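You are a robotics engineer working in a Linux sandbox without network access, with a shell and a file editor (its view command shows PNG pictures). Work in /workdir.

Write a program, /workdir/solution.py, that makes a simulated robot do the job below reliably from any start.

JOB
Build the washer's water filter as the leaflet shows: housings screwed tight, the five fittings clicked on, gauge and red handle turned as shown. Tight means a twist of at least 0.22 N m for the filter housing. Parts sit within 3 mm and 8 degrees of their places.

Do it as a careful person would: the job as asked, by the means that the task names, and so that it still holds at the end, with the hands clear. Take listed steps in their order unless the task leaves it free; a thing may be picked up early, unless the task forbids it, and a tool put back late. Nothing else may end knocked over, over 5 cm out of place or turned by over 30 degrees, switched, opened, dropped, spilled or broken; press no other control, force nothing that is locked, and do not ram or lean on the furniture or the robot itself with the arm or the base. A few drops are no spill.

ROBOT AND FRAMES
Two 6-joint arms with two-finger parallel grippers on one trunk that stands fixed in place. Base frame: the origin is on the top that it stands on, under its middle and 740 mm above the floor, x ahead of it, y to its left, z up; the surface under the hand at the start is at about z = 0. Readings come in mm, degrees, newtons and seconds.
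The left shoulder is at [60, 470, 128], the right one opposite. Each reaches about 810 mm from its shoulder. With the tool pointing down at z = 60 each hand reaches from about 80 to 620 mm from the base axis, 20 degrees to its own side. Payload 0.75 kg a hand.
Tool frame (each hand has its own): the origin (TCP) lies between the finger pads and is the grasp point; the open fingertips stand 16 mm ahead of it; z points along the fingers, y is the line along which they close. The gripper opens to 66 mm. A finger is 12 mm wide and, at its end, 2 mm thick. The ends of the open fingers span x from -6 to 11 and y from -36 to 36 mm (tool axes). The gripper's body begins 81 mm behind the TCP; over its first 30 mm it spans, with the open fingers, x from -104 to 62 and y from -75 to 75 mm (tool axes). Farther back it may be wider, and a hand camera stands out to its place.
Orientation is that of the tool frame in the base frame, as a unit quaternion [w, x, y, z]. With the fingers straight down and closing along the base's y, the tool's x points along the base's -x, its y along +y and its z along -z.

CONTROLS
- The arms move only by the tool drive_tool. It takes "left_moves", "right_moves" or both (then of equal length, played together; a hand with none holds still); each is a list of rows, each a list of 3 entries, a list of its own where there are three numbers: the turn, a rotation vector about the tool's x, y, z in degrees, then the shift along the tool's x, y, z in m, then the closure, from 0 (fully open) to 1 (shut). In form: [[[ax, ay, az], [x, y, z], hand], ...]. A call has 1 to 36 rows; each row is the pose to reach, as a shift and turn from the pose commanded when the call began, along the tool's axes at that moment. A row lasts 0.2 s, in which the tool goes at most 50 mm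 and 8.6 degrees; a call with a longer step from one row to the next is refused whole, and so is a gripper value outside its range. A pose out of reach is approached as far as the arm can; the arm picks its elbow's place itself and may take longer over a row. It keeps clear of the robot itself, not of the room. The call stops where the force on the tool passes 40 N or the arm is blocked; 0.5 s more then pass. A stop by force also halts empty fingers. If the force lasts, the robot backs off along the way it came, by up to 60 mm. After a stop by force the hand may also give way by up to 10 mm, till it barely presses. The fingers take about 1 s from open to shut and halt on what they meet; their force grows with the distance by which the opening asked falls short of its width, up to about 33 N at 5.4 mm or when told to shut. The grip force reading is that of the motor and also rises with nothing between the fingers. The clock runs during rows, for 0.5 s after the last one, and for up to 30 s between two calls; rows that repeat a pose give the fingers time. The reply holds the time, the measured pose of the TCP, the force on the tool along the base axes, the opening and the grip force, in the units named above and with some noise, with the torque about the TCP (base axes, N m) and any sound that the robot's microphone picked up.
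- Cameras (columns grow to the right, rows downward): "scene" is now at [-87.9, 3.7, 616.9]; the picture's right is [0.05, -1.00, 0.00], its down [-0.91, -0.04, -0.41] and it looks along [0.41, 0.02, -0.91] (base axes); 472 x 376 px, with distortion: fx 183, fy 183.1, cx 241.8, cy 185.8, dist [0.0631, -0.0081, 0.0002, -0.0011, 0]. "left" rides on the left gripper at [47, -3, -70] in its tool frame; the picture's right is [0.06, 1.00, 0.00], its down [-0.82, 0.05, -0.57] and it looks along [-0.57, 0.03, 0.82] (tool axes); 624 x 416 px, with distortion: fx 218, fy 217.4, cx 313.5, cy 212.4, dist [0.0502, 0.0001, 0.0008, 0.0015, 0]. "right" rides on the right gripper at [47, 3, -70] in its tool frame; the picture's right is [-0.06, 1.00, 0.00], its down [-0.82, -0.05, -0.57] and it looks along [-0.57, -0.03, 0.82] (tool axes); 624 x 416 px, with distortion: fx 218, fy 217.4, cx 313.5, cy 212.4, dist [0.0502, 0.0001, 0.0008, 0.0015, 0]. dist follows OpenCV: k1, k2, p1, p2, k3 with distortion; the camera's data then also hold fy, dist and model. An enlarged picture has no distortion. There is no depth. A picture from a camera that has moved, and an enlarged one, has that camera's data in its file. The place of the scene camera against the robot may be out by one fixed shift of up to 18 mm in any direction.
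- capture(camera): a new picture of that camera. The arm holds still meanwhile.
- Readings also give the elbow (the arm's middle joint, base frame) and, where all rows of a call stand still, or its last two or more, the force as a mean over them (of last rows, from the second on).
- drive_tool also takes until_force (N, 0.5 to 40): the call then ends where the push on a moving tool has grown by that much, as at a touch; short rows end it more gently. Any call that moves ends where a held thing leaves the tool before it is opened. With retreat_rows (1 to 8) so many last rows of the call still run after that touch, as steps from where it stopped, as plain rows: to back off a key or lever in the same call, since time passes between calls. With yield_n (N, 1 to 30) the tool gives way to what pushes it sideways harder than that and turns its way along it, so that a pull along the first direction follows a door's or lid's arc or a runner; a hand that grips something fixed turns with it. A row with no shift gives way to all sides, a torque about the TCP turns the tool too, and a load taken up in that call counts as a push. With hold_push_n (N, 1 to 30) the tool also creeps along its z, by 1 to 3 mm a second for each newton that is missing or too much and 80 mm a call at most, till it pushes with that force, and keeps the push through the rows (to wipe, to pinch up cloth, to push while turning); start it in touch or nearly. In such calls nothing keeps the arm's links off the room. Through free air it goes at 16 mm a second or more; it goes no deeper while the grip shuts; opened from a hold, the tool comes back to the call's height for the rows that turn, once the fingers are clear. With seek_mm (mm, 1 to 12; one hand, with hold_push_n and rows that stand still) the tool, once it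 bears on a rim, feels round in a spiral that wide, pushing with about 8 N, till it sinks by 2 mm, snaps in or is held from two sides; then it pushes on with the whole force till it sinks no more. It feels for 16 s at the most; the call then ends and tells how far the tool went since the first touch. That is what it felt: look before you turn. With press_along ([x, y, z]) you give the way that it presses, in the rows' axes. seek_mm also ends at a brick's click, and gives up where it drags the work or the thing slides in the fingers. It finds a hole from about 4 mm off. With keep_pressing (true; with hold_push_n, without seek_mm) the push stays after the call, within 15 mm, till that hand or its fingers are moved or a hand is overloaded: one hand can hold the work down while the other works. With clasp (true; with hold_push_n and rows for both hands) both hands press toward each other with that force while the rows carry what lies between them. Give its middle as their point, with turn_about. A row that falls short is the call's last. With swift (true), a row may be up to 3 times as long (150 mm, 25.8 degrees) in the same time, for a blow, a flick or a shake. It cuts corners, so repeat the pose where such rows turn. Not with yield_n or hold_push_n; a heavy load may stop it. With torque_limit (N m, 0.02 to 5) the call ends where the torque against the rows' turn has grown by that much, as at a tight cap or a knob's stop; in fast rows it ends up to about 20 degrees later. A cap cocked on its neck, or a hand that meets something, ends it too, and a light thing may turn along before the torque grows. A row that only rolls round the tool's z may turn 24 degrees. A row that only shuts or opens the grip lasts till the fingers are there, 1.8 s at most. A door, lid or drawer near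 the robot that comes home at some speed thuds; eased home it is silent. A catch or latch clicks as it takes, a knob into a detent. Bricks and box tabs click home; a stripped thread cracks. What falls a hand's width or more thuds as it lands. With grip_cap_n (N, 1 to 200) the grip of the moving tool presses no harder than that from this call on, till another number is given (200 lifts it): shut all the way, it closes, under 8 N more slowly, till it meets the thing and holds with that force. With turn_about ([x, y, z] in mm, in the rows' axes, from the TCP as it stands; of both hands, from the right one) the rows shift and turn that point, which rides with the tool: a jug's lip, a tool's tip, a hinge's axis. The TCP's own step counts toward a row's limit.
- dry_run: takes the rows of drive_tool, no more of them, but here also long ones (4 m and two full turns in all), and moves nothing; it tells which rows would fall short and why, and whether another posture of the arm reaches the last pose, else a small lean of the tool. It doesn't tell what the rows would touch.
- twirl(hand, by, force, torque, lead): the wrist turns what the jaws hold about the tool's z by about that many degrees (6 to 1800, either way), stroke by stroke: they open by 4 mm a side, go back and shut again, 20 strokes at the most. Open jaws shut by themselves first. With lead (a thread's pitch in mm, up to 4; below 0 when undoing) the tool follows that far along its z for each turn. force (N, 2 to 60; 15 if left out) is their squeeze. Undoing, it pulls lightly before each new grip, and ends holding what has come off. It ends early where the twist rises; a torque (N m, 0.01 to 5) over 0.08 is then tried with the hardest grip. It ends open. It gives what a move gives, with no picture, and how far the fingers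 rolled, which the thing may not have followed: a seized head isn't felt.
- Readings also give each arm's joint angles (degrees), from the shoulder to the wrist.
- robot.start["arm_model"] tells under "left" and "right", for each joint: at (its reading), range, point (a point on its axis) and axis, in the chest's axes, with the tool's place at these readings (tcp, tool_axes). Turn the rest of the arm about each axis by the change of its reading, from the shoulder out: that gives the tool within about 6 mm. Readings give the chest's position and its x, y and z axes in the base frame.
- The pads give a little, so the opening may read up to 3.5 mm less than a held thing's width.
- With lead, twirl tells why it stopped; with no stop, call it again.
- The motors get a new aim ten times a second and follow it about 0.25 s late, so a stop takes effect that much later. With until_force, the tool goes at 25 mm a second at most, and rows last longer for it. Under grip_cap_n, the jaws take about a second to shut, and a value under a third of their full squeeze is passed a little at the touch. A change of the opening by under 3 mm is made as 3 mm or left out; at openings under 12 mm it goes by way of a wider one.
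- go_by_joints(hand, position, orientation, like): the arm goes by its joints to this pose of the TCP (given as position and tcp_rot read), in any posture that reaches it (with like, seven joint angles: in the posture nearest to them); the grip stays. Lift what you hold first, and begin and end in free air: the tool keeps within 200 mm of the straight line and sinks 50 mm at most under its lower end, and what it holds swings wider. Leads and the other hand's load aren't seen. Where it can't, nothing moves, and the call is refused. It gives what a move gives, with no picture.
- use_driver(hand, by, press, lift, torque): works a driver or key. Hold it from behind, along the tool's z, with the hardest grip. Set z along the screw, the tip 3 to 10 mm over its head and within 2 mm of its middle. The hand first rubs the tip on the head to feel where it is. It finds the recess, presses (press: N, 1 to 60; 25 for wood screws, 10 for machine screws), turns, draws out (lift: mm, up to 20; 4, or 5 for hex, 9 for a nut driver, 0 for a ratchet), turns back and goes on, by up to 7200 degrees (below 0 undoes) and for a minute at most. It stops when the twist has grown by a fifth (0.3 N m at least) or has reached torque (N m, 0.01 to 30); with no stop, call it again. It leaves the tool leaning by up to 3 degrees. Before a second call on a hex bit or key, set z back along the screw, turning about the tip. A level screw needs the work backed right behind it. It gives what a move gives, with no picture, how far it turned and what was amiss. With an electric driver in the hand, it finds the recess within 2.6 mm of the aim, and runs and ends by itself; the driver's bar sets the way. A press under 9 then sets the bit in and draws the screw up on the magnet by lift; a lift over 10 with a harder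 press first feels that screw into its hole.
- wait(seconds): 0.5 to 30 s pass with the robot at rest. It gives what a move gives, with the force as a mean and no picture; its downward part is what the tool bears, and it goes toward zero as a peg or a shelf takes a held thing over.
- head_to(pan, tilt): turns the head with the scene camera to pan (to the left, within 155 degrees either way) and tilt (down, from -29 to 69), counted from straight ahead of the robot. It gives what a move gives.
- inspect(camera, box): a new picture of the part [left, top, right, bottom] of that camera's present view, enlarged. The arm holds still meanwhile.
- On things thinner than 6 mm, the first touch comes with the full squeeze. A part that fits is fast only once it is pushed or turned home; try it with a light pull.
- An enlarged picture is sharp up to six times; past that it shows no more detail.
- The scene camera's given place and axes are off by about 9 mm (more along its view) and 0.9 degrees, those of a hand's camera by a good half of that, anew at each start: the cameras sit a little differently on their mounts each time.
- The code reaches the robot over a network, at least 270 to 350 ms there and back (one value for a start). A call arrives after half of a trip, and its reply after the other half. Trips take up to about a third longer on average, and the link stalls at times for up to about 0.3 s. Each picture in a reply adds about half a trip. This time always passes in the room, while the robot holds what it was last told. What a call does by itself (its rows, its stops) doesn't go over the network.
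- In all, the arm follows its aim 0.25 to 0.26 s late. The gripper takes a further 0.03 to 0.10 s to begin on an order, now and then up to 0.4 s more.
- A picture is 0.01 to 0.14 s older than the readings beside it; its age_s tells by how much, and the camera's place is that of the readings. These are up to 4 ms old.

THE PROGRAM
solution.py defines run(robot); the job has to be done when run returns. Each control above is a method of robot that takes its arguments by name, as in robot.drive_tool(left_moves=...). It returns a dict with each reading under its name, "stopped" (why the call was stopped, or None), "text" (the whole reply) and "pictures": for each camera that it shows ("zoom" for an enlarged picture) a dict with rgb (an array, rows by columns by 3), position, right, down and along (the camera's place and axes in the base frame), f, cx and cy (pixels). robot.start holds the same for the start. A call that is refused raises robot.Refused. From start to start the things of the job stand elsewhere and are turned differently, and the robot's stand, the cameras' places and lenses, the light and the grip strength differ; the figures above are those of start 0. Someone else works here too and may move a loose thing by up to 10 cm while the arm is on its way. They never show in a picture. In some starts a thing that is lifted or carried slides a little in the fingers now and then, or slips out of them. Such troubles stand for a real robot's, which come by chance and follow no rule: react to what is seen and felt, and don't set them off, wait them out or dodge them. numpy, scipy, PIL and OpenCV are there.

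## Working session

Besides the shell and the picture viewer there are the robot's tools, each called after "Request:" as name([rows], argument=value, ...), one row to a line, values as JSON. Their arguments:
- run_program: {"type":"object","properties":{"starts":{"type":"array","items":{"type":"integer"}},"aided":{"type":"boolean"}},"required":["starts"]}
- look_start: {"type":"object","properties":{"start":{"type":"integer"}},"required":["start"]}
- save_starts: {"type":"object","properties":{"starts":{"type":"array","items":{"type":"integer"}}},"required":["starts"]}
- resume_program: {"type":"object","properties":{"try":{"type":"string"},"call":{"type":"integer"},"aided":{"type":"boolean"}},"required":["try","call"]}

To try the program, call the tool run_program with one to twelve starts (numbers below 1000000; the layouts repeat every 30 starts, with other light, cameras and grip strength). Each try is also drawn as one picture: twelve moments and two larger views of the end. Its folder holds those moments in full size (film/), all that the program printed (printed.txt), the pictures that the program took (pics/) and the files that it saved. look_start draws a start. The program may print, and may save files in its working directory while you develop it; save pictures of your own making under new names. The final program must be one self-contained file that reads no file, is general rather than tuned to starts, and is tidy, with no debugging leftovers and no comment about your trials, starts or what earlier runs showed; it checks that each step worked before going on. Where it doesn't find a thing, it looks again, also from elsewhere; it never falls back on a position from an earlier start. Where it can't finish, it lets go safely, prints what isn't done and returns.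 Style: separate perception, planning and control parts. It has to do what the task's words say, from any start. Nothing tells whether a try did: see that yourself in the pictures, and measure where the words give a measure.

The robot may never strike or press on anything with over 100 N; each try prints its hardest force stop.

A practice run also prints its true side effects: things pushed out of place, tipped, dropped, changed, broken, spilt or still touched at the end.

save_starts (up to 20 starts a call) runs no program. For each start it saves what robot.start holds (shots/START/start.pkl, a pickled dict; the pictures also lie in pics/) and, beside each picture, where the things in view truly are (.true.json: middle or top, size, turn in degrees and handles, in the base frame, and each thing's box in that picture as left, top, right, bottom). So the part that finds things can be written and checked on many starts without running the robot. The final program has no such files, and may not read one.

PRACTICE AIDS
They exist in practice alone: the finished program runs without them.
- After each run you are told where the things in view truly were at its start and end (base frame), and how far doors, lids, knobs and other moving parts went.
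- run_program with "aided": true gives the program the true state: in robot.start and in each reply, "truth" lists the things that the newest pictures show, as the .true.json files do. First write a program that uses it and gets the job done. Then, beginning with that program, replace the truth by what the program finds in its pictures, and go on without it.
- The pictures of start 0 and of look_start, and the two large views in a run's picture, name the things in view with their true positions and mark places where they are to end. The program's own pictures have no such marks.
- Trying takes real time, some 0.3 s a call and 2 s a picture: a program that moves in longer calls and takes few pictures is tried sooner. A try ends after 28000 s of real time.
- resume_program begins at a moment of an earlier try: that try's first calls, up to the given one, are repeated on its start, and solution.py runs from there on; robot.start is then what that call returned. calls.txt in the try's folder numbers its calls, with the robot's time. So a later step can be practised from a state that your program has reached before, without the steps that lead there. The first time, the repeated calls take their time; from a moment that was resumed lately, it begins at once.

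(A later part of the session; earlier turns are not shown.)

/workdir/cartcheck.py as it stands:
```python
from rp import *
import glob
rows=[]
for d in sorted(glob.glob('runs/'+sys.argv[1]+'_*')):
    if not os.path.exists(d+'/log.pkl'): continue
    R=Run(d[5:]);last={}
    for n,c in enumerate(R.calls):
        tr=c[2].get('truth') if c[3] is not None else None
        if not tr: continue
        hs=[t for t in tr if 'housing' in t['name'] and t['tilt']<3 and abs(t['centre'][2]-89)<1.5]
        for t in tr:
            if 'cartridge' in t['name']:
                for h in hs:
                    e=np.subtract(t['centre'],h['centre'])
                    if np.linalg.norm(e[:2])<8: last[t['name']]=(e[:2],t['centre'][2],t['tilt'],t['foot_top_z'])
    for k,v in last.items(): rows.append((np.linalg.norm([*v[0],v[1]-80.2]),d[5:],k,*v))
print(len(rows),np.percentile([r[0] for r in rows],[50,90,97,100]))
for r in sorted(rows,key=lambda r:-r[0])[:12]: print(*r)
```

Request:
run_program(starts=[52,59,65,66,67,68,69,70,71,72,73,74], aided=true)

```text
start 52: the program ran to its end; ended at 2131 s after 1490 calls; force stops 0; side effects: none; picture: runs/033_start52/film.png
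truly, at the start (base frame, mm): filter manifold middle [243.0, -102.0, 34.0], turned 77.0 degrees; sealing collar middle [466.0, 39.0, 5.0], turned -163.0 degrees; sediment cartridge middle [414.0, -425.0, 46.0], turned 111.0 degrees; sealing collar middle [414.0, 176.0, 5.0], turned -73.0 degrees; carbon cartridge middle [171.0, -368.0, 46.0], turned 28.0 degrees; sealing collar middle [145.0, 140.0, 5.0], turned -33.0 degrees; resin cartridge middle [609.0, -323.0, 46.0], turned 99.0 degrees; filter housing middle [487.0, -87.0, 27.0], turned 90.0 degrees; filter housing middle [179.0, 303.0, 27.0], turned 114.0 degrees; filter housing middle [300.0, 240.0, 27.0], turned 16.0 degrees; inlet coupling middle [403.0, -118.0, 13.0], turned -142.0 degrees; outlet coupling middle [267.0, -425.0, 13.0], turned -76.0 degrees; valve handle middle [334.0, -334.0, 12.0], turned -67.0 degrees; bleed cap middle [379.0, -57.0, 10.0], turned 53.0 degrees; pressure gauge middle [481.0, -294.0, 17.0], turned -19.0 degrees; filter leaflet middle [685.0, -51.0, 133.0], turned -91.0 degrees
truly, at the end (base frame, mm): filter manifold middle [243.0, -105.0, 34.0], turned 78.0 degrees; sealing collar middle [216.0, -99.0, 39.0], turned 133.0 degrees; sediment cartridge middle [196.0, -187.0, 81.0], turned 172.0 degrees; sealing collar middle [235.0, -12.0, 39.0], turned -119.0 degrees; carbon cartridge middle [216.0, -100.0, 80.0], turned 14.0 degrees; sealing collar middle [197.0, -185.0, 39.0], turned 9.0 degrees; resin cartridge middle [234.0, -14.0, 81.0], turned -107.0 degrees; filter housing middle [197.0, -185.0, 89.0], turned 150.0 degrees; filter housing middle [235.0, -13.0, 89.0], turned 30.0 degrees; filter housing middle [216.0, -99.0, 89.0], turned 91.0 degrees;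 inlet coupling middle [249.0, -248.0, 59.0], turned 108.0 degrees; outlet coupling middle [308.0, 22.0, 59.0], turned -43.0 degrees; valve handle middle [264.0, -177.0, 53.0], turned 79.0 degrees; bleed cap middle [279.0, -113.0, 48.0], turned 115.0 degrees; pressure gauge middle [293.0, -48.0, 55.0], turned 77.0 degrees
undone []

start 59: the program ran to its end; ended at 2227 s after 2186 calls; force stops 0; side effects: none; picture: runs/033_start59/film.png
truly, at the start (base frame, mm): filter manifold middle [256.0, -66.0, 34.0], turned 93.0 degrees; sealing collar middle [45.0, 247.0, 5.0], turned 85.0 degrees; sediment cartridge middle [228.0, -363.0, 46.0], turned 127.0 degrees; sealing collar middle [130.0, 234.0, 5.0], turned 117.0 degrees; carbon cartridge middle [159.0, -328.0, 46.0], turned 87.0 degrees; sealing collar middle [48.0, 340.0, 5.0], turned 139.0 degrees; resin cartridge middle [345.0, -501.0, 46.0], turned -88.0 degrees; filter housing middle [244.0, 179.0, 27.0], turned 65.0 degrees; filter housing middle [354.0, 186.0, 27.0], turned -77.0 degrees; filter housing middle [269.0, 370.0, 27.0], turned -40.0 degrees; inlet coupling middle [90.0, -65.0, 13.0], turned 155.0 degrees; outlet coupling middle [290.0, -322.0, 13.0], turned 75.0 degrees; valve handle middle [46.0, -135.0, 12.0], turned 35.0 degrees; bleed cap middle [100.0, -324.0, 10.0], turned -69.0 degrees; pressure gauge middle [-27.0, -214.0, 17.0], turned 64.0 degrees; filter leaflet middle [498.0, -97.0, 133.0], turned -90.0 degrees
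truly, at the end (base frame, mm): filter manifold middle [255.0, -67.0, 34.0], turned 93.0 degrees; sediment cartridge middle [231.0, -157.0, 80.0], turned 174.0 degrees; sealing collar middle [232.0, -157.0, 39.0], turned 109.0 degrees; carbon cartridge middle [226.0, -71.0, 82.0], turned 87.0 degrees; sealing collar middle [222.0, 19.0, 39.0], turned -7.0 degrees; resin cartridge middle [222.0, 18.0, 81.0], turned -15.0 degrees; filter housing middle [227.0, -69.0, 89.0], turned 135.0 degrees; filter housing middle [232.0, -157.0, 89.0], turned 11.0 degrees; filter housing middle [222.0, 19.0, 89.0], turned 21.0 degrees; inlet coupling middle [298.0, -203.0, 59.0], turned -27.0 degrees; outlet coupling middle [284.0, 72.0, 59.0], turned -24.0 degrees; valve handle middle [295.0, -131.0, 53.0], turned 95.0 degrees; bleed cap middle [291.0, -65.0, 48.0], turned -128.0 degrees; pressure gauge middle [287.0, 0.0, 55.0], turned 94.0 degrees
undone []

start 65: the program ran to its end; ended at 2086 s after 1936 calls; force stops 0; side effects: none; picture: runs/033_start65/film.png
truly, at the start (base frame, mm): filter manifold middle [272.0, 35.0, 34.0], turned -92.0 degrees; sealing collar middle [66.0, 137.0, 5.0], turned 167.0 degrees; sediment cartridge middle [253.0, -319.0, 46.0], turned 7.0 degrees; sealing collar middle [178.0, 308.0, 5.0], turned -24.0 degrees; carbon cartridge middle [346.0, -191.0, 46.0], turned -102.0 degrees; sealing collar middle [467.0, -62.0, 5.0], turned 14.0 degrees; resin cartridge middle [388.0, -101.0, 46.0], turned -43.0 degrees; filter housing middle [299.0, 364.0, 27.0], turned 39.0 degrees; filter housing middle [540.0, 254.0, 27.0], turned 7.0 degrees; filter housing middle [439.0, 174.0, 27.0], turned 98.0 degrees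; inlet coupling middle [385.0, 52.0, 13.0], turned 46.0 degrees; outlet coupling middle [143.0, -135.0, 13.0], turned 176.0 degrees; valve handle middle [404.0, -18.0, 12.0], turned -90.0 degrees; bleed cap middle [57.0, -189.0, 10.0], turned 72.0 degrees; pressure gauge middle [522.0, -166.0, 17.0], turned -80.0 degrees; filter leaflet middle [673.0, -49.0, 133.0], turned -89.0 degrees
truly, at the end (base frame, mm): filter manifold middle [273.0, 36.0, 34.0], turned -92.0 degrees; sealing collar middle [298.0, -53.0, 39.0], turned -110.0 degrees; sediment cartridge middle [303.0, 124.0, 80.0], turned 51.0 degrees; sealing collar middle [304.0, 122.0, 39.0], turned -22.0 degrees; carbon cartridge middle [301.0, 36.0, 80.0], turned -58.0 degrees; sealing collar middle [301.0, 34.0, 39.0], turned -75.0 degrees; resin cartridge middle [297.0, -54.0, 80.0], turned -26.0 degrees; filter housing middle [298.0, -53.0, 89.0], turned 80.0 degrees; filter housing middle [301.0, 35.0, 89.0], turned 56.0 degrees; filter housing middle [303.0, 123.0, 89.0], turned 52.0 degrees; inlet coupling middle [241.0, 175.0, 59.0], turned -17.0 degrees; outlet coupling middle [233.0, -101.0, 59.0], turned -180.0 degrees; valve handle middle [239.0, 103.0, 53.0], turned 87.0 degrees; bleed cap middle [237.0, 37.0, 48.0], turned 56.0 degrees; pressure gauge middle [235.0, -29.0, 55.0], turned -92.0 degrees
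undone []

start 66: the program ran to its end; ended at 1944 s after 1719 calls; force stops 0; side effects: none; picture: runs/033_start66/film.png
truly, at the start (base frame, mm): filter manifold middle [206.0, -45.0, 34.0], turned -84.0 degrees; sealing collar middle [6.0, 294.0, 5.0], turned 26.0 degrees; sediment cartridge middle [-48.0, -95.0, 46.0], turned -1.0 degrees; sealing collar middle [260.0, 273.0, 5.0], turned 97.0 degrees; carbon cartridge middle [396.0, -77.0, 46.0], turned -88.0 degrees; sealing collar middle [232.0, 361.0, 5.0], turned 44.0 degrees; resin cartridge middle [249.0, -263.0, 46.0], turned 179.0 degrees; filter housing middle [365.0, 49.0, 27.0], turned -55.0 degrees; filter housing middle [149.0, 194.0, 27.0], turned -11.0 degrees; filter housing middle [433.0, 321.0, 27.0], turned 28.0 degrees; inlet coupling middle [176.0, -266.0, 13.0], turned -1.0 degrees; outlet coupling middle [307.0, -287.0, 13.0], turned -16.0 degrees; valve handle middle [-6.0, -290.0, 12.0], turned 72.0 degrees; bleed cap middle [120.0, -251.0, 10.0], turned -101.0 degrees; pressure gauge middle [410.0, -323.0, 17.0], turned -150.0 degrees; filter leaflet middle [575.0, -15.0, 133.0], turned -102.0 degrees
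truly, at the end (base frame, mm): filter manifold middle [207.0, -44.0, 34.0], turned -84.0 degrees; sealing collar middle [243.0, -129.0, 38.0], turned 94.0 degrees; sediment cartridge middle [226.0, 45.0, 80.0], turned 64.0 degrees; sealing collar middle [224.0, 46.0, 39.0], turned 73.0 degrees; carbon cartridge middle [235.0, -42.0, 80.0], turned -71.0 degrees; sealing collar middle [234.0, -41.0, 39.0], turned 58.0 degrees; resin cartridge middle [244.0, -130.0, 80.0], turned -163.0 degrees; filter housing middle [234.0, -41.0, 89.0], turned 64.0 degrees; filter housing middle [225.0, 46.0, 89.0], turned -42.0 degrees; filter housing middle [244.0, -129.0, 89.0], turned 91.0 degrees; inlet coupling middle [156.0, 89.0, 59.0], turned -37.0 degrees; outlet coupling middle [185.0, -185.0, 59.0], turned -173.0 degrees; valve handle middle [164.0, 18.0, 53.0], turned 97.0 degrees; bleed cap middle [171.0, -48.0, 48.0], turned -82.0 degrees; pressure gauge middle [178.0, -114.0, 55.0], turned -84.0 degrees
sediment cartridge: there is no free way for the arm
undone []

start 67: the program ran to its end; ended at 2118 s after 1639 calls; force stops 0; side effects: none; picture: runs/033_start67/film.png
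truly, at the start (base frame, mm): filter manifold middle [275.0, -26.0, 34.0], turned -90.0 degrees; sealing collar middle [11.0, 102.0, 5.0], turned 116.0 degrees; sediment cartridge middle [257.0, -258.0, 46.0], turned -88.0 degrees; sealing collar middle [34.0, 268.0, 5.0], turned -34.0 degrees; carbon cartridge middle [27.0, -267.0, 46.0], turned -10.0 degrees; sealing collar middle [232.0, 236.0, 5.0], turned 131.0 degrees; resin cartridge middle [393.0, -192.0, 46.0], turned -56.0 degrees; filter housing middle [423.0, -85.0, 27.0], turned -21.0 degrees; filter housing middle [381.0, 319.0, 27.0], turned 46.0 degrees; filter housing middle [212.0, 368.0, 27.0], turned -81.0 degrees; inlet coupling middle [475.0, -434.0, 13.0], turned 80.0 degrees; outlet coupling middle [195.0, -289.0, 13.0], turned -37.0 degrees; valve handle middle [362.0, -276.0, 12.0], turned -105.0 degrees; bleed cap middle [385.0, -424.0, 10.0], turned 112.0 degrees; pressure gauge middle [106.0, -97.0, 17.0], turned 93.0 degrees; filter leaflet middle [625.0, 49.0, 133.0], turned -94.0 degrees
truly, at the end (base frame, mm): filter manifold middle [275.0, -25.0, 34.0], turned -90.0 degrees; sealing collar middle [302.0, -25.0, 39.0], turned -82.0 degrees; sediment cartridge middle [302.0, 64.0, 80.0], turned -42.0 degrees; sealing collar middle [304.0, -114.0, 39.0], turned 2.0 degrees; carbon cartridge middle [303.0, -26.0, 81.0], turned -58.0 degrees; sealing collar middle [302.0, 62.0, 39.0], turned 136.0 degrees; resin cartridge middle [303.0, -114.0, 80.0], turned -43.0 degrees; filter housing middle [302.0, 63.0, 89.0], turned -83.0 degrees; filter housing middle [304.0, -113.0, 89.0], turned 100.0 degrees; filter housing middle [303.0, -25.0, 89.0], turned -177.0 degrees; inlet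 coupling middle [238.0, 112.0, 59.0], turned -47.0 degrees; outlet coupling middle [240.0, -164.0, 59.0], turned 130.0 degrees; valve handle middle [238.0, 40.0, 53.0], turned -91.0 degrees; bleed cap middle [239.0, -26.0, 48.0], turned -172.0 degrees; pressure gauge middle [239.0, -92.0, 55.0], turned -90.0 degrees
undone []

start 68: the program ran to its end; ended at 1797 s after 1487 calls; force stops 0; side effects: none; picture: runs/033_start68/film.png
truly, at the start (base frame, mm): filter manifold middle [277.0, -76.0, 34.0], turned -90.0 degrees; sealing collar middle [426.0, 79.0, 5.0], turned -24.0 degrees; sediment cartridge middle [539.0, -365.0, 46.0], turned -109.0 degrees; sealing collar middle [188.0, 165.0, 5.0], turned -62.0 degrees; carbon cartridge middle [468.0, -294.0, 46.0], turned 94.0 degrees; sealing collar middle [466.0, 355.0, 5.0], turned -55.0 degrees; resin cartridge middle [395.0, -106.0, 46.0], turned 31.0 degrees; filter housing middle [409.0, 207.0, 27.0], turned 22.0 degrees; filter housing middle [279.0, 365.0, 27.0], turned 83.0 degrees; filter housing middle [290.0, 207.0, 27.0], turned 62.0 degrees; inlet coupling middle [396.0, -178.0, 13.0], turned 165.0 degrees; outlet coupling middle [137.0, -283.0, 13.0], turned 176.0 degrees; valve handle middle [386.0, -8.0, 12.0], turned -129.0 degrees; bleed cap middle [127.0, -325.0, 10.0], turned 78.0 degrees; pressure gauge middle [391.0, -333.0, 17.0], turned -39.0 degrees; filter leaflet middle [673.0, -33.0, 133.0], turned -100.0 degrees
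truly, at the end (base frame, mm): filter manifold middle [274.0, -76.0, 34.0], turned -89.0 degrees; sealing collar middle [300.0, 12.0, 39.0], turned -40.0 degrees; sediment cartridge middle [300.0, 12.0, 80.0], turned 13.0 degrees; sealing collar middle [302.0, -75.0, 39.0], turned -66.0 degrees; carbon cartridge middle [302.0, -76.0, 80.0], turned 126.0 degrees; sealing collar middle [304.0, -164.0, 39.0], turned -106.0 degrees; resin cartridge middle [303.0, -164.0, 81.0], turned 48.0 degrees; filter housing middle [302.0, -75.0, 89.0], turned 103.0 degrees; filter housing middle [304.0, -163.0, 89.0], turned 87.0 degrees; filter housing middle [300.0, 13.0, 89.0], turned 43.0 degrees; inlet coupling middle [235.0, 61.0, 59.0], turned 31.0 degrees; outlet coupling middle [241.0, -215.0, 59.0], turned 118.0 degrees; valve handle middle [237.0, -11.0, 53.0], turned 93.0 degrees; bleed cap middle [238.0, -77.0, 48.0], turned 66.0 degrees; pressure gauge middle [239.0, -143.0, 55.0], turned -89.0 degrees
undone []

start 69: the program ran to its end; ended at 2332 s after 1865 calls; force stops 0; side effects: none; picture: runs/033_start69/film.png
truly, at the start (base frame, mm): filter manifold middle [301.0, -68.0, 34.0], turned -88.0 degrees; sealing collar middle [440.0, 55.0, 5.0], turned -38.0 degrees; sediment cartridge middle [204.0, -439.0, 46.0], turned -96.0 degrees; sealing collar middle [298.0, 389.0, 5.0], turned -124.0 degrees; carbon cartridge middle [383.0, -309.0, 46.0], turned -175.0 degrees; sealing collar middle [298.0, 158.0, 5.0], turned -73.0 degrees; resin cartridge middle [344.0, -513.0, 46.0], turned 139.0 degrees; filter housing middle [353.0, 263.0, 27.0], turned -10.0 degrees; filter housing middle [482.0, 337.0, 27.0], turned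 75.0 degrees; filter housing middle [157.0, 265.0, 27.0], turned -79.0 degrees; inlet coupling middle [492.0, -247.0, 13.0], turned -147.0 degrees; outlet coupling middle [175.0, -227.0, 13.0], turned 14.0 degrees; valve handle middle [267.0, -294.0, 12.0], turned 89.0 degrees; bleed cap middle [419.0, -158.0, 10.0], turned 15.0 degrees; pressure gauge middle [263.0, -364.0, 17.0], turned 81.0 degrees; filter leaflet middle [658.0, -157.0, 133.0], turned -90.0 degrees
truly, at the end (base frame, mm): filter manifold middle [301.0, -68.0, 34.0], turned -89.0 degrees; sealing collar middle [327.0, 21.0, 39.0], turned -51.0 degrees; sediment cartridge middle [327.0, 22.0, 81.0], turned -74.0 degrees; sealing collar middle [332.0, -156.0, 39.0], turned 179.0 degrees; carbon cartridge middle [330.0, -68.0, 80.0], turned -144.0 degrees; sealing collar middle [329.0, -68.0, 39.0], turned -90.0 degrees; resin cartridge middle [331.0, -156.0, 81.0], turned -175.0 degrees; filter housing middle [327.0, 21.0, 89.0], turned 177.0 degrees; filter housing middle [331.0, -155.0, 89.0], turned 57.0 degrees; filter housing middle [329.0, -67.0, 89.0], turned 99.0 degrees; inlet coupling middle [262.0, 69.0, 59.0], turned 120.0 degrees; outlet coupling middle [268.0, -207.0, 59.0], turned 116.0 degrees; valve handle middle [264.0, -3.0, 53.0], turned 92.0 degrees; bleed cap middle [265.0, -69.0, 48.0], turned 62.0 degrees; pressure gauge middle [267.0, -135.0, 55.0], turned -89.0 degrees
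undone []

start 70: the program ran to its end; ended at 2011 s after 1877 calls; force stops 0; side effects: none; picture: runs/033_start70/film.png
truly, at the start (base frame, mm): filter manifold middle [154.0, 10.0, 34.0], turned 82.0 degrees; sealing collar middle [190.0, 376.0, 5.0], turned -103.0 degrees; sediment cartridge middle [41.0, -243.0, 46.0], turned -9.0 degrees; sealing collar middle [325.0, 378.0, 5.0], turned 17.0 degrees; carbon cartridge middle [374.0, -346.0, 46.0], turned 75.0 degrees; sealing collar middle [90.0, 271.0, 5.0], turned 157.0 degrees; resin cartridge middle [291.0, -113.0, 46.0], turned 125.0 degrees; filter housing middle [385.0, -99.0, 27.0], turned -26.0 degrees; filter housing middle [351.0, 86.0, 27.0], turned -80.0 degrees; filter housing middle [261.0, 240.0, 27.0], turned 6.0 degrees; inlet coupling middle [205.0, -326.0, 13.0], turned 125.0 degrees; outlet coupling middle [363.0, -268.0, 13.0], turned -48.0 degrees; valve handle middle [105.0, -303.0, 12.0], turned -81.0 degrees; bleed cap middle [261.0, -418.0, 10.0], turned -30.0 degrees; pressure gauge middle [31.0, -308.0, 17.0], turned -33.0 degrees; filter leaflet middle [570.0, -101.0, 133.0], turned -86.0 degrees
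truly, at the end (base frame, mm): filter manifold middle [154.0, 10.0, 34.0], turned 82.0 degrees; sealing collar middle [126.0, 13.0, 39.0], turned -172.0 degrees; sediment cartridge middle [113.0, -74.0, 80.0], turned -19.0 degrees; sealing collar middle [140.0, 101.0, 39.0], turned -40.0 degrees; carbon cartridge middle [126.0, 13.0, 80.0], turned 140.0 degrees; resin cartridge middle [138.0, 101.0, 81.0], turned 115.0 degrees; filter housing middle [139.0, 101.0, 89.0], turned -27.0 degrees; filter housing middle [114.0, -73.0, 89.0], turned 154.0 degrees; filter housing middle [126.0, 14.0, 89.0], turned 6.0 degrees; inlet coupling middle [170.0, -132.0, 59.0], turned 37.0 degrees; outlet coupling middle [210.0, 141.0, 60.0], turned -51.0 degrees; valve handle middle [180.0, -61.0, 53.0], turned -100.0 degrees; bleed cap middle [190.0, 5.0, 48.0], turned 52.0 degrees; pressure gauge middle [199.0, 70.0, 55.0], turned 77.0 degrees
undone []

start 71: the program ran to its end; ended at 2193 s after 1916 calls; force stops 0; side effects: none; picture: runs/033_start71/film.png
truly, at the start (base frame, mm): filter manifold middle [260.0, 1.0, 34.0], turned -94.0 degrees; sealing collar middle [351.0, 433.0, 5.0], turned -34.0 degrees; sediment cartridge middle [117.0, -294.0, 46.0], turned 24.0 degrees; sealing collar middle [277.0, 256.0, 5.0], turned -6.0 degrees; carbon cartridge middle [212.0, -463.0, 46.0], turned 13.0 degrees; sealing collar middle [402.0, 217.0, 5.0], turned -103.0 degrees; resin cartridge middle [444.0, -242.0, 46.0], turned 120.0 degrees; filter housing middle [101.0, 211.0, 27.0], turned 88.0 degrees; filter housing middle [439.0, 322.0, 27.0], turned -15.0 degrees; filter housing middle [452.0, -9.0, 27.0], turned -44.0 degrees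; inlet coupling middle [118.0, -102.0, 13.0], turned -116.0 degrees; outlet coupling middle [130.0, -205.0, 13.0], turned 35.0 degrees; valve handle middle [400.0, -104.0, 12.0], turned -54.0 degrees; bleed cap middle [404.0, -334.0, 10.0], turned -166.0 degrees; pressure gauge middle [323.0, -340.0, 17.0], turned -82.0 degrees; filter leaflet middle [624.0, 98.0, 133.0], turned -90.0 degrees
truly, at the end (base frame, mm): filter manifold middle [262.0, 3.0, 34.0], turned -97.0 degrees; sealing collar middle [280.0, -87.0, 39.0], turned 173.0 degrees; sediment cartridge middle [301.0, 87.0, 80.0], turned 6.0 degrees; sealing collar middle [300.0, 87.0, 39.0], turned -13.0 degrees; carbon cartridge middle [291.0, -2.0, 81.0], turned 111.0 degrees; resin cartridge middle [281.0, -89.0, 80.0], turned 141.0 degrees; filter housing middle [290.0, -1.0, 89.0], turned -40.0 degrees; filter housing middle [280.0, -88.0, 89.0], turned 83.0 degrees; filter housing middle [301.0, 87.0, 89.0], turned 35.0 degrees; inlet coupling middle [243.0, 144.0, 59.0], turned 38.0 degrees; outlet coupling middle [210.0, -130.0, 59.0], turned 143.0 degrees; valve handle middle [234.0, 72.0, 53.0], turned 82.0 degrees; bleed cap middle [227.0, 7.0, 48.0], turned -127.0 degrees; pressure gauge middle [219.0, -59.0, 55.0], turned -96.0 degrees
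collar: the collar is not where it was
undone []

start 72: the program ran to its end; ended at 1893 s after 1816 calls; force stops 0; side effects: none; picture: runs/033_start72/film.png
truly, at the start (base frame, mm): filter manifold middle [275.0, -72.0, 34.0], turned -97.0 degrees; sealing collar middle [426.0, 105.0, 5.0], turned 73.0 degrees; sediment cartridge middle [28.0, -115.0, 46.0], turned -170.0 degrees; sealing collar middle [408.0, 321.0, 5.0], turned 176.0 degrees; carbon cartridge middle [497.0, -110.0, 46.0], turned 174.0 degrees; sealing collar middle [424.0, 207.0, 5.0], turned -95.0 degrees; resin cartridge middle [465.0, -269.0, 46.0], turned 161.0 degrees; filter housing middle [288.0, 247.0, 27.0], turned 41.0 degrees; filter housing middle [481.0, -12.0, 27.0], turned -145.0 degrees; filter housing middle [119.0, 141.0, 27.0], turned -46.0 degrees; inlet coupling middle [233.0, -399.0, 13.0], turned -20.0 degrees; outlet coupling middle [398.0, -71.0, 13.0], turned 84.0 degrees; valve handle middle [411.0, -201.0, 12.0], turned -80.0 degrees; bleed cap middle [350.0, -511.0, 10.0], turned -1.0 degrees; pressure gauge middle [125.0, -318.0, 17.0], turned 85.0 degrees; filter leaflet middle [676.0, 2.0, 133.0], turned -95.0 degrees
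truly, at the end (base frame, mm): filter manifold middle [277.0, -72.0, 34.0], turned -98.0 degrees; sediment cartridge middle [316.0, 10.0, 81.0], turned 168.0 degrees; sealing collar middle [293.0, -164.0, 39.0], turned 170.0 degrees; carbon cartridge middle [305.0, -77.0, 80.0], turned 118.0 degrees; sealing collar middle [305.0, -76.0, 39.0], turned -119.0 degrees; resin cartridge middle [293.0, -164.0, 80.0], turned -176.0 degrees; filter housing middle [293.0, -163.0, 89.0], turned 68.0 degrees; filter housing middle [316.0, 11.0, 89.0], turned -6.0 degrees; filter housing middle [304.0, -76.0, 89.0], turned 93.0 degrees; inlet coupling middle [259.0, 69.0, 59.0], turned -99.0 degrees; outlet coupling middle [223.0, -204.0, 59.0], turned 154.0 degrees; valve handle middle [250.0, -2.0, 53.0], turned 80.0 degrees; bleed cap middle [241.0, -68.0, 48.0], turned 82.0 degrees; pressure gauge middle [232.0, -133.0, 55.0], turned -97.0 degrees
undone []

start 73: the program ran to its end; ended at 2335 s after 1915 calls; force stops 0; side effects: none; picture: runs/033_start73/film.png
truly, at the start (base frame, mm): filter manifold middle [251.0, 2.0, 34.0], turned -91.0 degrees; sealing collar middle [378.0, 314.0, 5.0], turned -1.0 degrees; sediment cartridge middle [227.0, -387.0, 46.0], turned 163.0 degrees; sealing collar middle [298.0, 229.0, 5.0], turned 22.0 degrees; carbon cartridge middle [228.0, -236.0, 46.0], turned -132.0 degrees; sealing collar middle [15.0, 161.0, 5.0], turned 176.0 degrees; resin cartridge middle [291.0, -323.0, 46.0], turned 43.0 degrees; filter housing middle [390.0, 76.0, 27.0], turned 107.0 degrees; filter housing middle [203.0, 417.0, 27.0], turned -100.0 degrees; filter housing middle [397.0, 414.0, 27.0], turned -133.0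 degrees; inlet coupling middle [197.0, -312.0, 13.0], turned 8.0 degrees; outlet coupling middle [-7.0, -257.0, 13.0], turned 167.0 degrees; valve handle middle [402.0, -429.0, 12.0], turned 44.0 degrees; bleed cap middle [279.0, -383.0, 10.0], turned 63.0 degrees; pressure gauge middle [401.0, -143.0, 17.0], turned -133.0 degrees; filter leaflet middle [612.0, -47.0, 133.0], turned -73.0 degrees
truly, at the end (base frame, mm): filter manifold middle [251.0, 3.0, 34.0], turned -91.0 degrees; sediment cartridge middle [280.0, 91.0, 80.0], turned 103.0 degrees; carbon cartridge middle [278.0, 1.0, 81.0], turned -47.0 degrees; resin cartridge middle [277.0, -87.0, 80.0], turned 73.0 degrees; filter housing middle [280.0, 90.0, 89.0], turned -35.0 degrees; filter housing middle [279.0, 2.0, 89.0], turned -27.0 degrees; filter housing middle [277.0, -86.0, 89.0], turned 131.0 degrees; inlet coupling middle [217.0, 141.0, 59.0], turned 12.0 degrees; outlet coupling middle [212.0, -135.0, 59.0], turned 146.0 degrees; valve handle middle [216.0, 69.0, 53.0], turned -93.0 degrees; bleed cap middle [215.0, 3.0, 48.0], turned 150.0 degrees; pressure gauge middle [213.0, -63.0, 55.0], turned -91.0 degrees
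carbon cartridge: stopped in row 6 (right hand): the held thing left the tool; the commanded pose is now the measured one
undone []

start 74: the program ran to its end; ended at 1956 s after 1391 calls; force stops 0; side effects: none; picture: runs/033_start74/film.png
truly, at the start (base frame, mm): filter manifold middle [318.0, -29.0, 34.0], turned -100.0 degrees; sealing collar middle [197.0, 242.0, 5.0], turned -93.0 degrees; sediment cartridge middle [312.0, -302.0, 46.0], turned 47.0 degrees; sealing collar middle [416.0, 217.0, 5.0], turned -136.0 degrees; carbon cartridge middle [226.0, -388.0, 46.0], turned -115.0 degrees; sealing collar middle [276.0, 254.0, 5.0], turned -92.0 degrees; resin cartridge middle [118.0, -174.0, 46.0], turned -72.0 degrees; filter housing middle [495.0, 426.0, 27.0], turned -37.0 degrees; filter housing middle [514.0, 303.0, 27.0], turned 5.0 degrees; filter housing middle [273.0, 365.0, 27.0], turned 158.0 degrees; inlet coupling middle [190.0, -296.0, 13.0], turned 33.0 degrees; outlet coupling middle [539.0, -261.0, 13.0], turned -106.0 degrees; valve handle middle [471.0, -229.0, 12.0], turned 124.0 degrees; bleed cap middle [447.0, -338.0, 10.0], turned -161.0 degrees; pressure gauge middle [109.0, -10.0, 17.0], turned -67.0 degrees; filter leaflet middle [680.0, 38.0, 133.0], turned -83.0 degrees
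truly, at the end (base frame, mm): filter manifold middle [321.0, -29.0, 34.0], turned -100.0 degrees; sealing collar middle [333.0, -121.0, 39.0], turned -123.0 degrees; sediment cartridge middle [364.0, 53.0, 80.0], turned 8.0 degrees; sealing collar middle [363.0, 53.0, 39.0], turned -145.0 degrees; carbon cartridge middle [348.0, -34.0, 80.0], turned -99.0 degrees; sealing collar middle [349.0, -34.0, 38.0], turned 18.0 degrees; resin cartridge middle [333.0, -120.0, 80.0], turned -102.0 degrees; filter housing middle [333.0, -120.0, 89.0], turned 2.0 degrees; filter housing middle [364.0, 53.0, 89.0], turned 151.0 degrees; filter housing middle [348.0, -34.0, 89.0], turned -166.0 degrees; inlet coupling middle [310.0, 114.0, 59.0], turned 50.0 degrees; outlet coupling middle [261.0, -158.0, 59.0], turned 65.0 degrees; valve handle middle [297.0, 43.0, 53.0], turned -101.0 degrees; bleed cap middle [285.0, -22.0, 48.0], turned -111.0 degrees; pressure gauge middle [274.0, -87.0, 55.0], turned -100.0 degrees
undone []
```

```bash
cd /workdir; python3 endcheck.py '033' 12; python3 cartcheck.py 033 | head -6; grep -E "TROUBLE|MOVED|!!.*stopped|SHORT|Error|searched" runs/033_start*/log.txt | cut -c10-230
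```

```text
collar 36 dist [0.89 1.53 1.78] tilt [0. 0. 0.] z [0.5 0.5 0.5]
housing 36 dist [0.63 1.02 1.11] tilt [0. 0. 0.] z [-0.2 -0.2 -0.2]
cartridge 36 dist [1.14 2.06 3.28] tilt [1. 3. 4.] z [-0.2  0.8  1.8]
coupling 24 dist [0.86 1.45 1.72] tilt [0. 0. 0.] z [-0.3 -0.3  0.7]
handle 12 dist [0.62 0.93 1.41] tilt [0. 0. 0.] z [0. 0. 0.]
cap 12 dist [0.5  0.99 1.07] tilt [0. 0. 0.] z [0. 0. 0.]
gauge 12 dist [0.84 1.07 1.17] tilt [0. 0. 0.] z [0. 0. 0.]
cartridge 3.3 3 [-2.48  1.17  1.8 ] 033_start59 (0.0, 28.0) 2184
cartridge 2.3 4 [-1.98  0.92  0.8 ] 033_start52 (-88.0, 28.0) 1488
cartridge 2.3 1 [ 1.    2.07 -0.2 ] 033_start71 (88.0, 28.0) 1915
cartridge 2.1 0 [1.43 1.39 0.8 ] 033_start71 (0.0, 28.0) 1915
cartridge 2.0 3 [ 1.53 -0.97  0.8 ] 033_start73 (0.0, 28.0) 1913
cartridge 1.8 3 [-1.53 -0.43  0.8 ] 033_start69 (-88.0, 28.0) 1864
collar 1.8 0 [ 0.27 -1.69  0.5 ] 033_start66 (-88.0, 28.0) 1717
cartridge 1.8 2 [ 1.37 -0.79  0.8 ] 033_start72 (-88.0, 28.0) 1815
coupling 1.7 0 [ 0.88 -1.45 -0.3 ] 033_start72 (-138.0, -36.0) 1815
cartridge 1.7 3 [-1.39  0.51  0.8 ] 033_start59 (88.0, 28.0) 2184
collar 1.6 0 [0.53 1.46 0.5 ] 033_start69 (88.0, 28.0) 1864
collar 1.6 0 [ 1.3  -0.84  0.5 ] 033_start52 (88.0, 28.0) 1488
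36 [1.28 1.62 2.34 2.87]
2.870540018881463 033_start59 carbon cartridge [-1. -2.] 82.0 3 [34.0, 129.0]
2.3748684174075825 033_start52 sediment cartridge [-1. -2.] 81.0 4 [34.0, 128.0]
1.6248076809271905 033_start52 resin cartridge [-1. -1.] 81.0 2 [34.0, 127.0]
1.6248076809271905 033_start68 resin cartridge [-1. -1.] 81.0 1 [34.0, 127.0]
1.6248076809271905 033_start71 carbon cartridge [ 1. -1.] 81.0 0 [35.0, 127.0]
start52/log.txt: 292     searched 534 0.45 0.68 [ 0.32  0.08 -4.34  1.18  1.42 22.05] err [-5.1  2.8  0. ] tilt 90/91
start65/log.txt: 277    MOVED filter housing [352.0, 426.0, 27.0] tilt 90 by 76
start65/log.txt:1633     searched 4016 0.73 0.83 [-20.48  -0.18 -75.54  -0.37   5.76   0.05] err [0.6 1.1 0.4] tilt 90/89
start66/log.txt: 263    MOVED filter housing [209.0, 200.0, 27.0] tilt 90 by 55
start66/log.txt:1068 TROUBLE there is no free way for the arm
start68/log.txt: 468     searched 289 0.38 0.48 [-0.26 -0.05  0.83 -0.14 -0.82 -0.15] err [ 1.6 -0.5  1.2] tilt 0/0
start68/log.txt:1112     searched 1055 0.23 0.45 [ 0.36  1.26 -0.35  0.36 -0.07  0.  ] err [-2.6  4.3 -0.4] tilt 0/0
start69/log.txt: 236     searched 674 0.5 0.67 [-0.22  8.92  1.64 25.99  5.08  7.9 ] err [-0.3  7.1  1.1] tilt 122/116
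start69/log.txt: 407    MOVED valve handle [136.0, -139.0, 15.0] tilt 0 by 23
start69/log.txt: 407     searched 587 0.51 0.66 [-9.04 18.99  0.27  0.04 -0.24 31.49] err [-4.6  9.1  0.3] tilt 0/0
start69/log.txt:1442     searched 1108 0.25 0.44 [ 0.32  0.49 -0.84 -0.01  0.06  0.  ] err [-3.8  1.9 -0.8] tilt 0/0
start70/log.txt: 547     searched 144 0.18 0.49 [-0.25 -0.33 -0.9   0.05  0.08  0.14] err [ 2.8  1.1 -0.9] tilt 0/0
start70/log.txt:1736     searched 873 0.2 0.62 [ 0.14  0.26 -0.99  0.3  -0.19  0.  ] err [ 3.2 -0.  -1. ] tilt 0/0
start71/log.txt:1098    MOVED sealing collar [117.0, -19.0, 5.0] tilt 0 by 80
start71/log.txt:1098     searched -438 -0.55 0.0 [ 14.87 -16.01  -0.01  -0.    -0.    -0.  ] err [-10.1  96.3   0.4] tilt 0/0
start71/log.txt:1098 TROUBLE the collar is not where it was
start71/log.txt:1103    MOVED sealing collar [116.0, -30.0, 5.0] tilt 0 by 176
start72/log.txt: 407     searched 215 0.29 0.47 [ 0.15 -0.27  0.49 -0.23 -0.06  0.58] err [-6.4  1.8  0.7] tilt 0/0
start72/log.txt: 785    MOVED filter housing [521.0, 44.0, 27.0] tilt 90 by 72
start72/log.txt:1371     searched 2729 0.57 0.67 [ 5.68 -0.33 68.45  0.48 25.88 -0.09] err [-7.2  1.9 -0.6] tilt 90/90
start73/log.txt: 343    MOVED valve handle [475.0, -460.0, 12.0] tilt 122 by 75
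start73/log.txt: 343     searched 515 0.46 0.71 [21.14  5.53 72.35 32.13  2.04 -1.11] err [-5.2 -7.3 -4. ] tilt 122/122
start73/log.txt: 395    MOVED valve handle [494.0, -467.0, 12.0] tilt 122 by 24
start73/log.txt:1354    !! drive_tool stopped in row 6 (right hand): the held thing left the tool; the commanded pose is now the measured one None
start73/log.txt:1354 TROUBLE stopped in row 6 (right hand): the held thing left the tool; the commanded pose is now the measured one
start73/log.txt:1358    MOVED carbon cartridge [308.0, -213.0, 18.0] tilt 90 by 999
start74/log.txt: 113    MOVED inlet coupling [86.0, 123.0, 13.0] tilt 90 by 102
start74/log.txt: 113     searched 443 0.46 0.69 [  99.53   -0.18   22.08   -0.08 -175.36    0.06] err [ 2.5 -0.3 -2.1] tilt 90/89
start74/log.txt: 509     searched 207 0.28 0.36 [-0.14  0.15 -0.23 -0.12 -0.09  0.  ] err [ 2.9  0.4 -0.9] tilt 90/89
```

```bash
cd /workdir; cat src/h_planner.py
```

```text
# ======================================================================================
# Planning: grasps, and the moves that bring a part upright to the hand that can mount it
# ======================================================================================

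PAD = np.array([3.0, 0.0, 8.0])
FOLDED = 134        # with the elbow bent further, the hand may come too near the arm's foot
STRETCHED = 48      # with the elbow straighter, the arm is too stiff for fine work


@dataclass(eq=False)
class Grasp:
    """The tool's pose in the part's frame, the width gripped, and the lean from a grip straight down its axis.
    A snug grasp, for tight places, opens the fingers less and keeps less room round them."""
    tool: np.ndarray
    width: float
    lean: float = 0.0
    snug: bool = False

    def opening(self):
        return min(OPEN_WIDTH, self.width + (7 if self.snug else 16))


def grasp_at(kind, spin, lean=0.0, side=1):
    """The grasp whose camera looks along spin in the part's frame; a collar is taken by its wall on that side."""
    R, level, width = tool_axes(spin, lean), kind.grip - PAD[2], kind.width
    if kind is COLLAR:
        tips = kind.grip - FINGERTIP + 0.09 * abs(lean)
        return Grasp(pose(UP * tips - R @ (3.6, side * 25, FINGERTIP), R), width, lean)
    if kind is HANDLE and abs(wrap(spin, 180)) > 45:
        level, width = 24.0, 48.0
    elif abs(lean) > 90:
        level, width = 9.0, 2 * kind.solids[0].radius
    return Grasp(pose(UP * level - R @ PAD, R), width, lean)


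def mounting_grasps(kind):
    spins, sides = ((0, 180) if kind is HANDLE else SPINS), ((1, -1) if kind is COLLAR else (1,))
    leans = (0, 15) if kind is HOUSING else (0,)
    return [grasp_at(kind, spin, lean, side) for lean in leans for spin in spins for side in sides]


def handling_grasps(kind, T):
    """Grasps for moving a part that rests at T, or for turning it over."""
    posture = posture_of(T)
    if posture != LYING:
        spins = range(0, 360, 90) if kind is HANDLE else SPINS
        leans = (0, 20, -20, 40) if posture == UPRIGHT else (132, -138, 180)
        if kind is COLLAR:
            return [grasp_at(kind, spin, lean, side) for spin in spins for lean in (0, 20) for side in (1, -1)]
        return [grasp_at(kind, spin, lean) for spin in spins for lean in leans]
    up = heading(T[2, :2])
    ups = [up] if kind is HANDLE else [up, up + 14, up - 14]
    leans = (42, 45, 48, 55, 65, 78, 90, 102, 115, 135)
    return [grasp_at(kind, *way) for up in ups for lean in leans for way in ((up, -lean), (up + 180, lean))]


def snug_grasps(kind, T):
    """Grasps for getting a part out of a tight place: also by its two ends, and by the fingertips alone."""
    grasps = handling_grasps(kind, T)
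    if posture_of(T) == LYING and kind.height < 55:
        for roll, side in itertools.product((0,) if kind is HANDLE else (0, 20, -20), (1, -1)):
            down = rot_z(heading(T[2, :2]) + roll) @ [-1, 0, 0]
            R = np.column_stack([np.cross(side * UP, down), side * UP, down])
            grasps.append(Grasp(pose(UP * kind.height / 2 - R @ PAD, R), kind.height, 90))
    backs = (0,) if kind is COLLAR else (0, 4)
    return [replace(grasp, tool=grasp.tool @ pose(-back * UP), snug=True) for grasp in grasps for back in backs]


def approach(kind, T, grasp):
    """The direction and the distance from a grasp to where the open fingers hover clear of the part."""
    tool = T @ grasp.tool
    top = apply(T, np.concatenate([solid.corners for solid in kind.solids]))[:, 2].max()
    depth = min(top, kind.middle(T)[2] + max(kind.radius, kind.height / 2)) - apply(tool, (0, 0, FINGERTIP))[2]
    return unit(UP - tool[2, 1] * tool[:3, 1]), float(np.clip(round(depth + 22), 40, 62))


def longest_run(values, test):
    """The first and the last of the longest unbroken run of values that pass a test."""
    run = max((list(run) for passed, run in itertools.groupby(values, test) if passed), key=len, default=[0])
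    return run[0], run[-1]


@dataclass
class Move:
    """A part to be taken by a hand, and then mounted or else put down in a posture, maybe aside from a point."""
    part: Part
    hand: str
    grasp: Grasp
    cost: float
    posture: int = None
    aside: np.ndarray = None


NO_MOVE = Move(None, None, None, np.inf)


class Planner:
    """Plans for one part and one seat, with the world as it is known now."""

    def __init__(self, world, part, at):
        self.world, self.part, self.kind, self.at = world, part, part.kind, at
        self.bodies = world.things(without=part) + world.fixtures()
        self.rooms = {hand: Room(arm, self.bodies) for hand, arm in world.calibration.arms.items()}
        self.bare_rooms = {hand: Room(arm, world.stand) for hand, arm in world.calibration.arms.items()}
        self.known = {}

    def finishes(self):
        return {hand: self.finishing_grasps(hand) for hand in HANDS}

    def cramped(self, hand, T, opening):
        """Whether the hand comes so near the robot itself that the robot has to be asked."""
        room = self.bare_rooms[hand]
        q = room.arm.joints(T)
        return q[2] > FOLDED or room.gaps(q, opening)[0] < 20

    def station(self, hand, T, opening, away, distance, margin=4.0):
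        key = (hand, opening, distance, margin, *T.round(2).flat, *away.round(2))
            cost = self.rooms[hand].station(T, opening, away, distance, margin)
            if cost < np.inf and self.cramped(hand, T, opening) and not self.world.reaches(hand, T):
                cost = np.inf
            self.known[key] = cost + 6 * self.world.setbacks_at(hand, T)

    def fine_station(self, hand, T, opening, rise):
        cost = self.station(hand, T, opening, UP, rise)
        return cost + max(0, STRETCHED - self.rooms[hand].arm.joints(T)[2]) if cost < np.inf else cost

    def seating(self, hand, grasp):
        """The cost and the seat, in the manifold's frame, of the best way to mount the part with this grasp."""
        kind, options = self.kind, []
        lowest = kind.entry + 4 if kind is COLLAR else kind.home + 8
        for yaw in seat_yaws(kind):
            T = self.world.manifold() @ pose((*self.at, lowest), rot_z(yaw)) @ grasp.tool
            rise = kind.entry - lowest + (12 if kind is HOUSING else 30)
            options.append((self.fine_station(hand, T, grasp.opening(), rise), yaw))
        cost, yaw = min(options)
        return cost, pose((*self.at, kind.home), rot_z(yaw))

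    def finishing_grasps(self, hand):
        if self.kind is HOUSING and self.access(hand)[0] == np.inf:
            return []
        costs = [(self.seating(hand, grasp)[0] + abs(grasp.lean) / 5, grasp) for grasp in mounting_grasps(self.kind)]
        return sorted([option for option in costs if option[0] < np.inf], key=lambda option: option[0])

    def access(self, hand, yaws=SPINS):
        """The cost and the pose of the open hand's best place straight above the mounted part."""
        top = apply(self.world.manifold(), (*self.at, max(self.kind.home + self.kind.height, PIN_TOP + 10)))
        poses = [pose(top, tool_axes(yaw)) for yaw in yaws]
        cost, i = min((self.fine_station(hand, T, OPEN_WIDTH, 35), i) for i, T in enumerate(poses))
        return cost, shifted(poses[i], UP * 32)

    def handling(self, hand, T, grasp):
        """The cost of taking the part from T, or of leaving it there."""
        tool = shifted(T, UP * max(0.0, -self.kind.lowest(T))) @ grasp.tool
        if tool[2, 2] > -0.35:
            return np.inf
        margin, penalty = (1.0, 10.0) if grasp.snug else (4.0, 0.0)
        return penalty + self.station(hand, tool, grasp.opening(), *approach(self.kind, T, grasp), margin)

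    def direct(self, T, enough=0.0):
        """The cheapest move that mounts the part from T."""
        best = NO_MOVE
        for hand in HANDS if posture_of(T) == UPRIGHT else ():
            for finish, grasp in self.finishes[hand]:
                if finish < best.cost > enough:
                    cost = finish + self.handling(hand, T, grasp)
                    best = Move(self.part, hand, grasp, cost) if cost < best.cost else best
        return best

    def spots(self):
        """Free places on the table, the roomiest near the seat first."""
        grid = np.stack(np.meshgrid(np.arange(30, 490, 30.0), np.arange(-420, 421, 30.0), 10.0), -1).reshape(-1, 3)
        room = Space(self.bodies).distances(grid, 90) - self.kind.radius
        seat = apply(self.world.manifold(), (*(self.at or (0, 0)), 0))
        cost = np.linalg.norm(grid - seat, axis=1) / (100 if self.at else 1000) + 200 / np.maximum(room, 1)
        return [grid[i] * [1, 1, 0] for i in np.argsort(cost) if room[i] > 15]

    def rest(self, grasp, posture, spot, yaw):
        """The part at rest in a posture; lying, it is rolled so that the fingers close level."""
        return resting(self.kind, posture, spot, yaw, 90 - heading(-grasp.tool[:2, 2]) if posture == LYING else 0.0)

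    def suits(self, grasp, posture):
        """Whether the gripper stays above the table when it leaves the part in this posture."""
        tool = self.rest(grasp, posture, np.zeros(3), 0) @ grasp.tool
        points, radii = hand_skin(round(grasp.opening()))
        return tool[2, 2] < -0.35 and (apply(tool, points)[:, 2] - radii).min() > 1.5

    def prospect(self, T):
        """The cost of going on from a resting pose: by mounting if it stands, else by standing it up."""
        if posture_of(T) == UPRIGHT:
            return self.direct(T, enough=9.0).cost
        grasps = [grasp for grasp in handling_grasps(self.kind, T)[:10] if self.suits(grasp, UPRIGHT)]
        return min((self.handling(hand, T, grasp) for hand in HANDS for grasp in grasps), default=np.inf)

    def put_down(self, hand, grasp, posture, aside=None):
        """The cost and the pose of the best place to leave the part: for the next move, or aside from a point."""

        def within(spot, name, reach):
            return 200 < np.linalg.norm((spot - self.rooms[name].arm.shoulder)[:2]) < reach

        options = []
        for spot in self.spots if self.suits(grasp, posture) else []:
            if aside is not None:
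                fitting = within(spot, hand, 520) and np.linalg.norm((spot - aside)[:2]) > 170
            else:
                fitting = posture == LYING or any(self.finishes[name] and within(spot, name, 575) for name in HANDS)
            if fitting and within(spot, hand, 700) and len(options) < 5:
                rests = [self.rest(grasp, posture, spot, yaw) for yaw in range(0, 360, 30)]
                for cost, i in sorted((self.handling(hand, T, grasp), i) for i, T in enumerate(rests))[:3]:
                    if cost < np.inf and aside is None:
                        cost += self.prospect(rests[i])
                    if cost < np.inf:
                        options.append((cost + len(options) / 4, rests[i]))
                        break
        return min(options, key=lambda option: option[0], default=(np.inf, None))

    def shift(self, posture, aside=None):
        """The cheapest move that leaves the part in a posture."""
        T = self.part.pose
        grasps = handling_grasps(self.kind, T) + ([] if aside is None else snug_grasps(self.kind, T))
        takes = [Move(self.part, hand, grasp, self.handling(hand, T, grasp), posture, aside)
                 for grasp in grasps if self.suits(grasp, posture) for hand in HANDS]
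        moves = {}
        for move in sorted(takes, key=lambda move: move.cost):
            style = (move.hand, move.grasp.lean, move.grasp.width)
            if move.cost < np.inf and style not in moves and sum(other.cost < np.inf for other in moves.values()) < 4:
                moves[style] = replace(move, cost=move.cost + self.put_down(move.hand, move.grasp, posture, aside)[0])
        return min(moves.values(), key=lambda move: move.cost, default=NO_MOVE)

    def next_move(self):
        move = self.direct(self.part.pose)
        if move.cost > 12:
            staging = self.shift(UPRIGHT)
            move = staging if staging.cost < move.cost else move
        if move.cost > 24 and posture_of(self.part.pose) != UPRIGHT:
            turning = self.shift(LYING)
            move = turning if turning.cost + 10 < move.cost else move
        return move


def plan_move(world, kind, at):
    """The next move towards mounting a part of this kind; failing that, it or a neighbour goes to a roomier place."""
    seat = apply(world.manifold(), (*at, 0))
    parts = [part for part in world.loose(kind) if part.pose is not None]
    parts.sort(key=lambda part: np.linalg.norm(part.pose[:3, 3] - seat) + 1000 * (posture_of(part.pose) != UPRIGHT))
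    for part in parts:
        move = Planner(world, part, at).next_move()
        if move.cost < np.inf:
            return move
    for part in parts:
        here = kind.middle(part.pose)
        gaps = {other: math.dist(other.kind.middle(other.pose)[:2], here[:2]) - other.kind.height / 3
                for other in world.loose() if other.pose is not None}
        for other in sorted(gaps, key=gaps.get)[:4]:
            move = Planner(world, other, None).shift(posture_of(other.pose), here) if gaps[other] < 120 else NO_MOVE
            if move.cost < np.inf:
                return move
    raise Trouble(f"neither hand can take the {kind.name}" if parts else f"the {kind.name} is not to be found")
```

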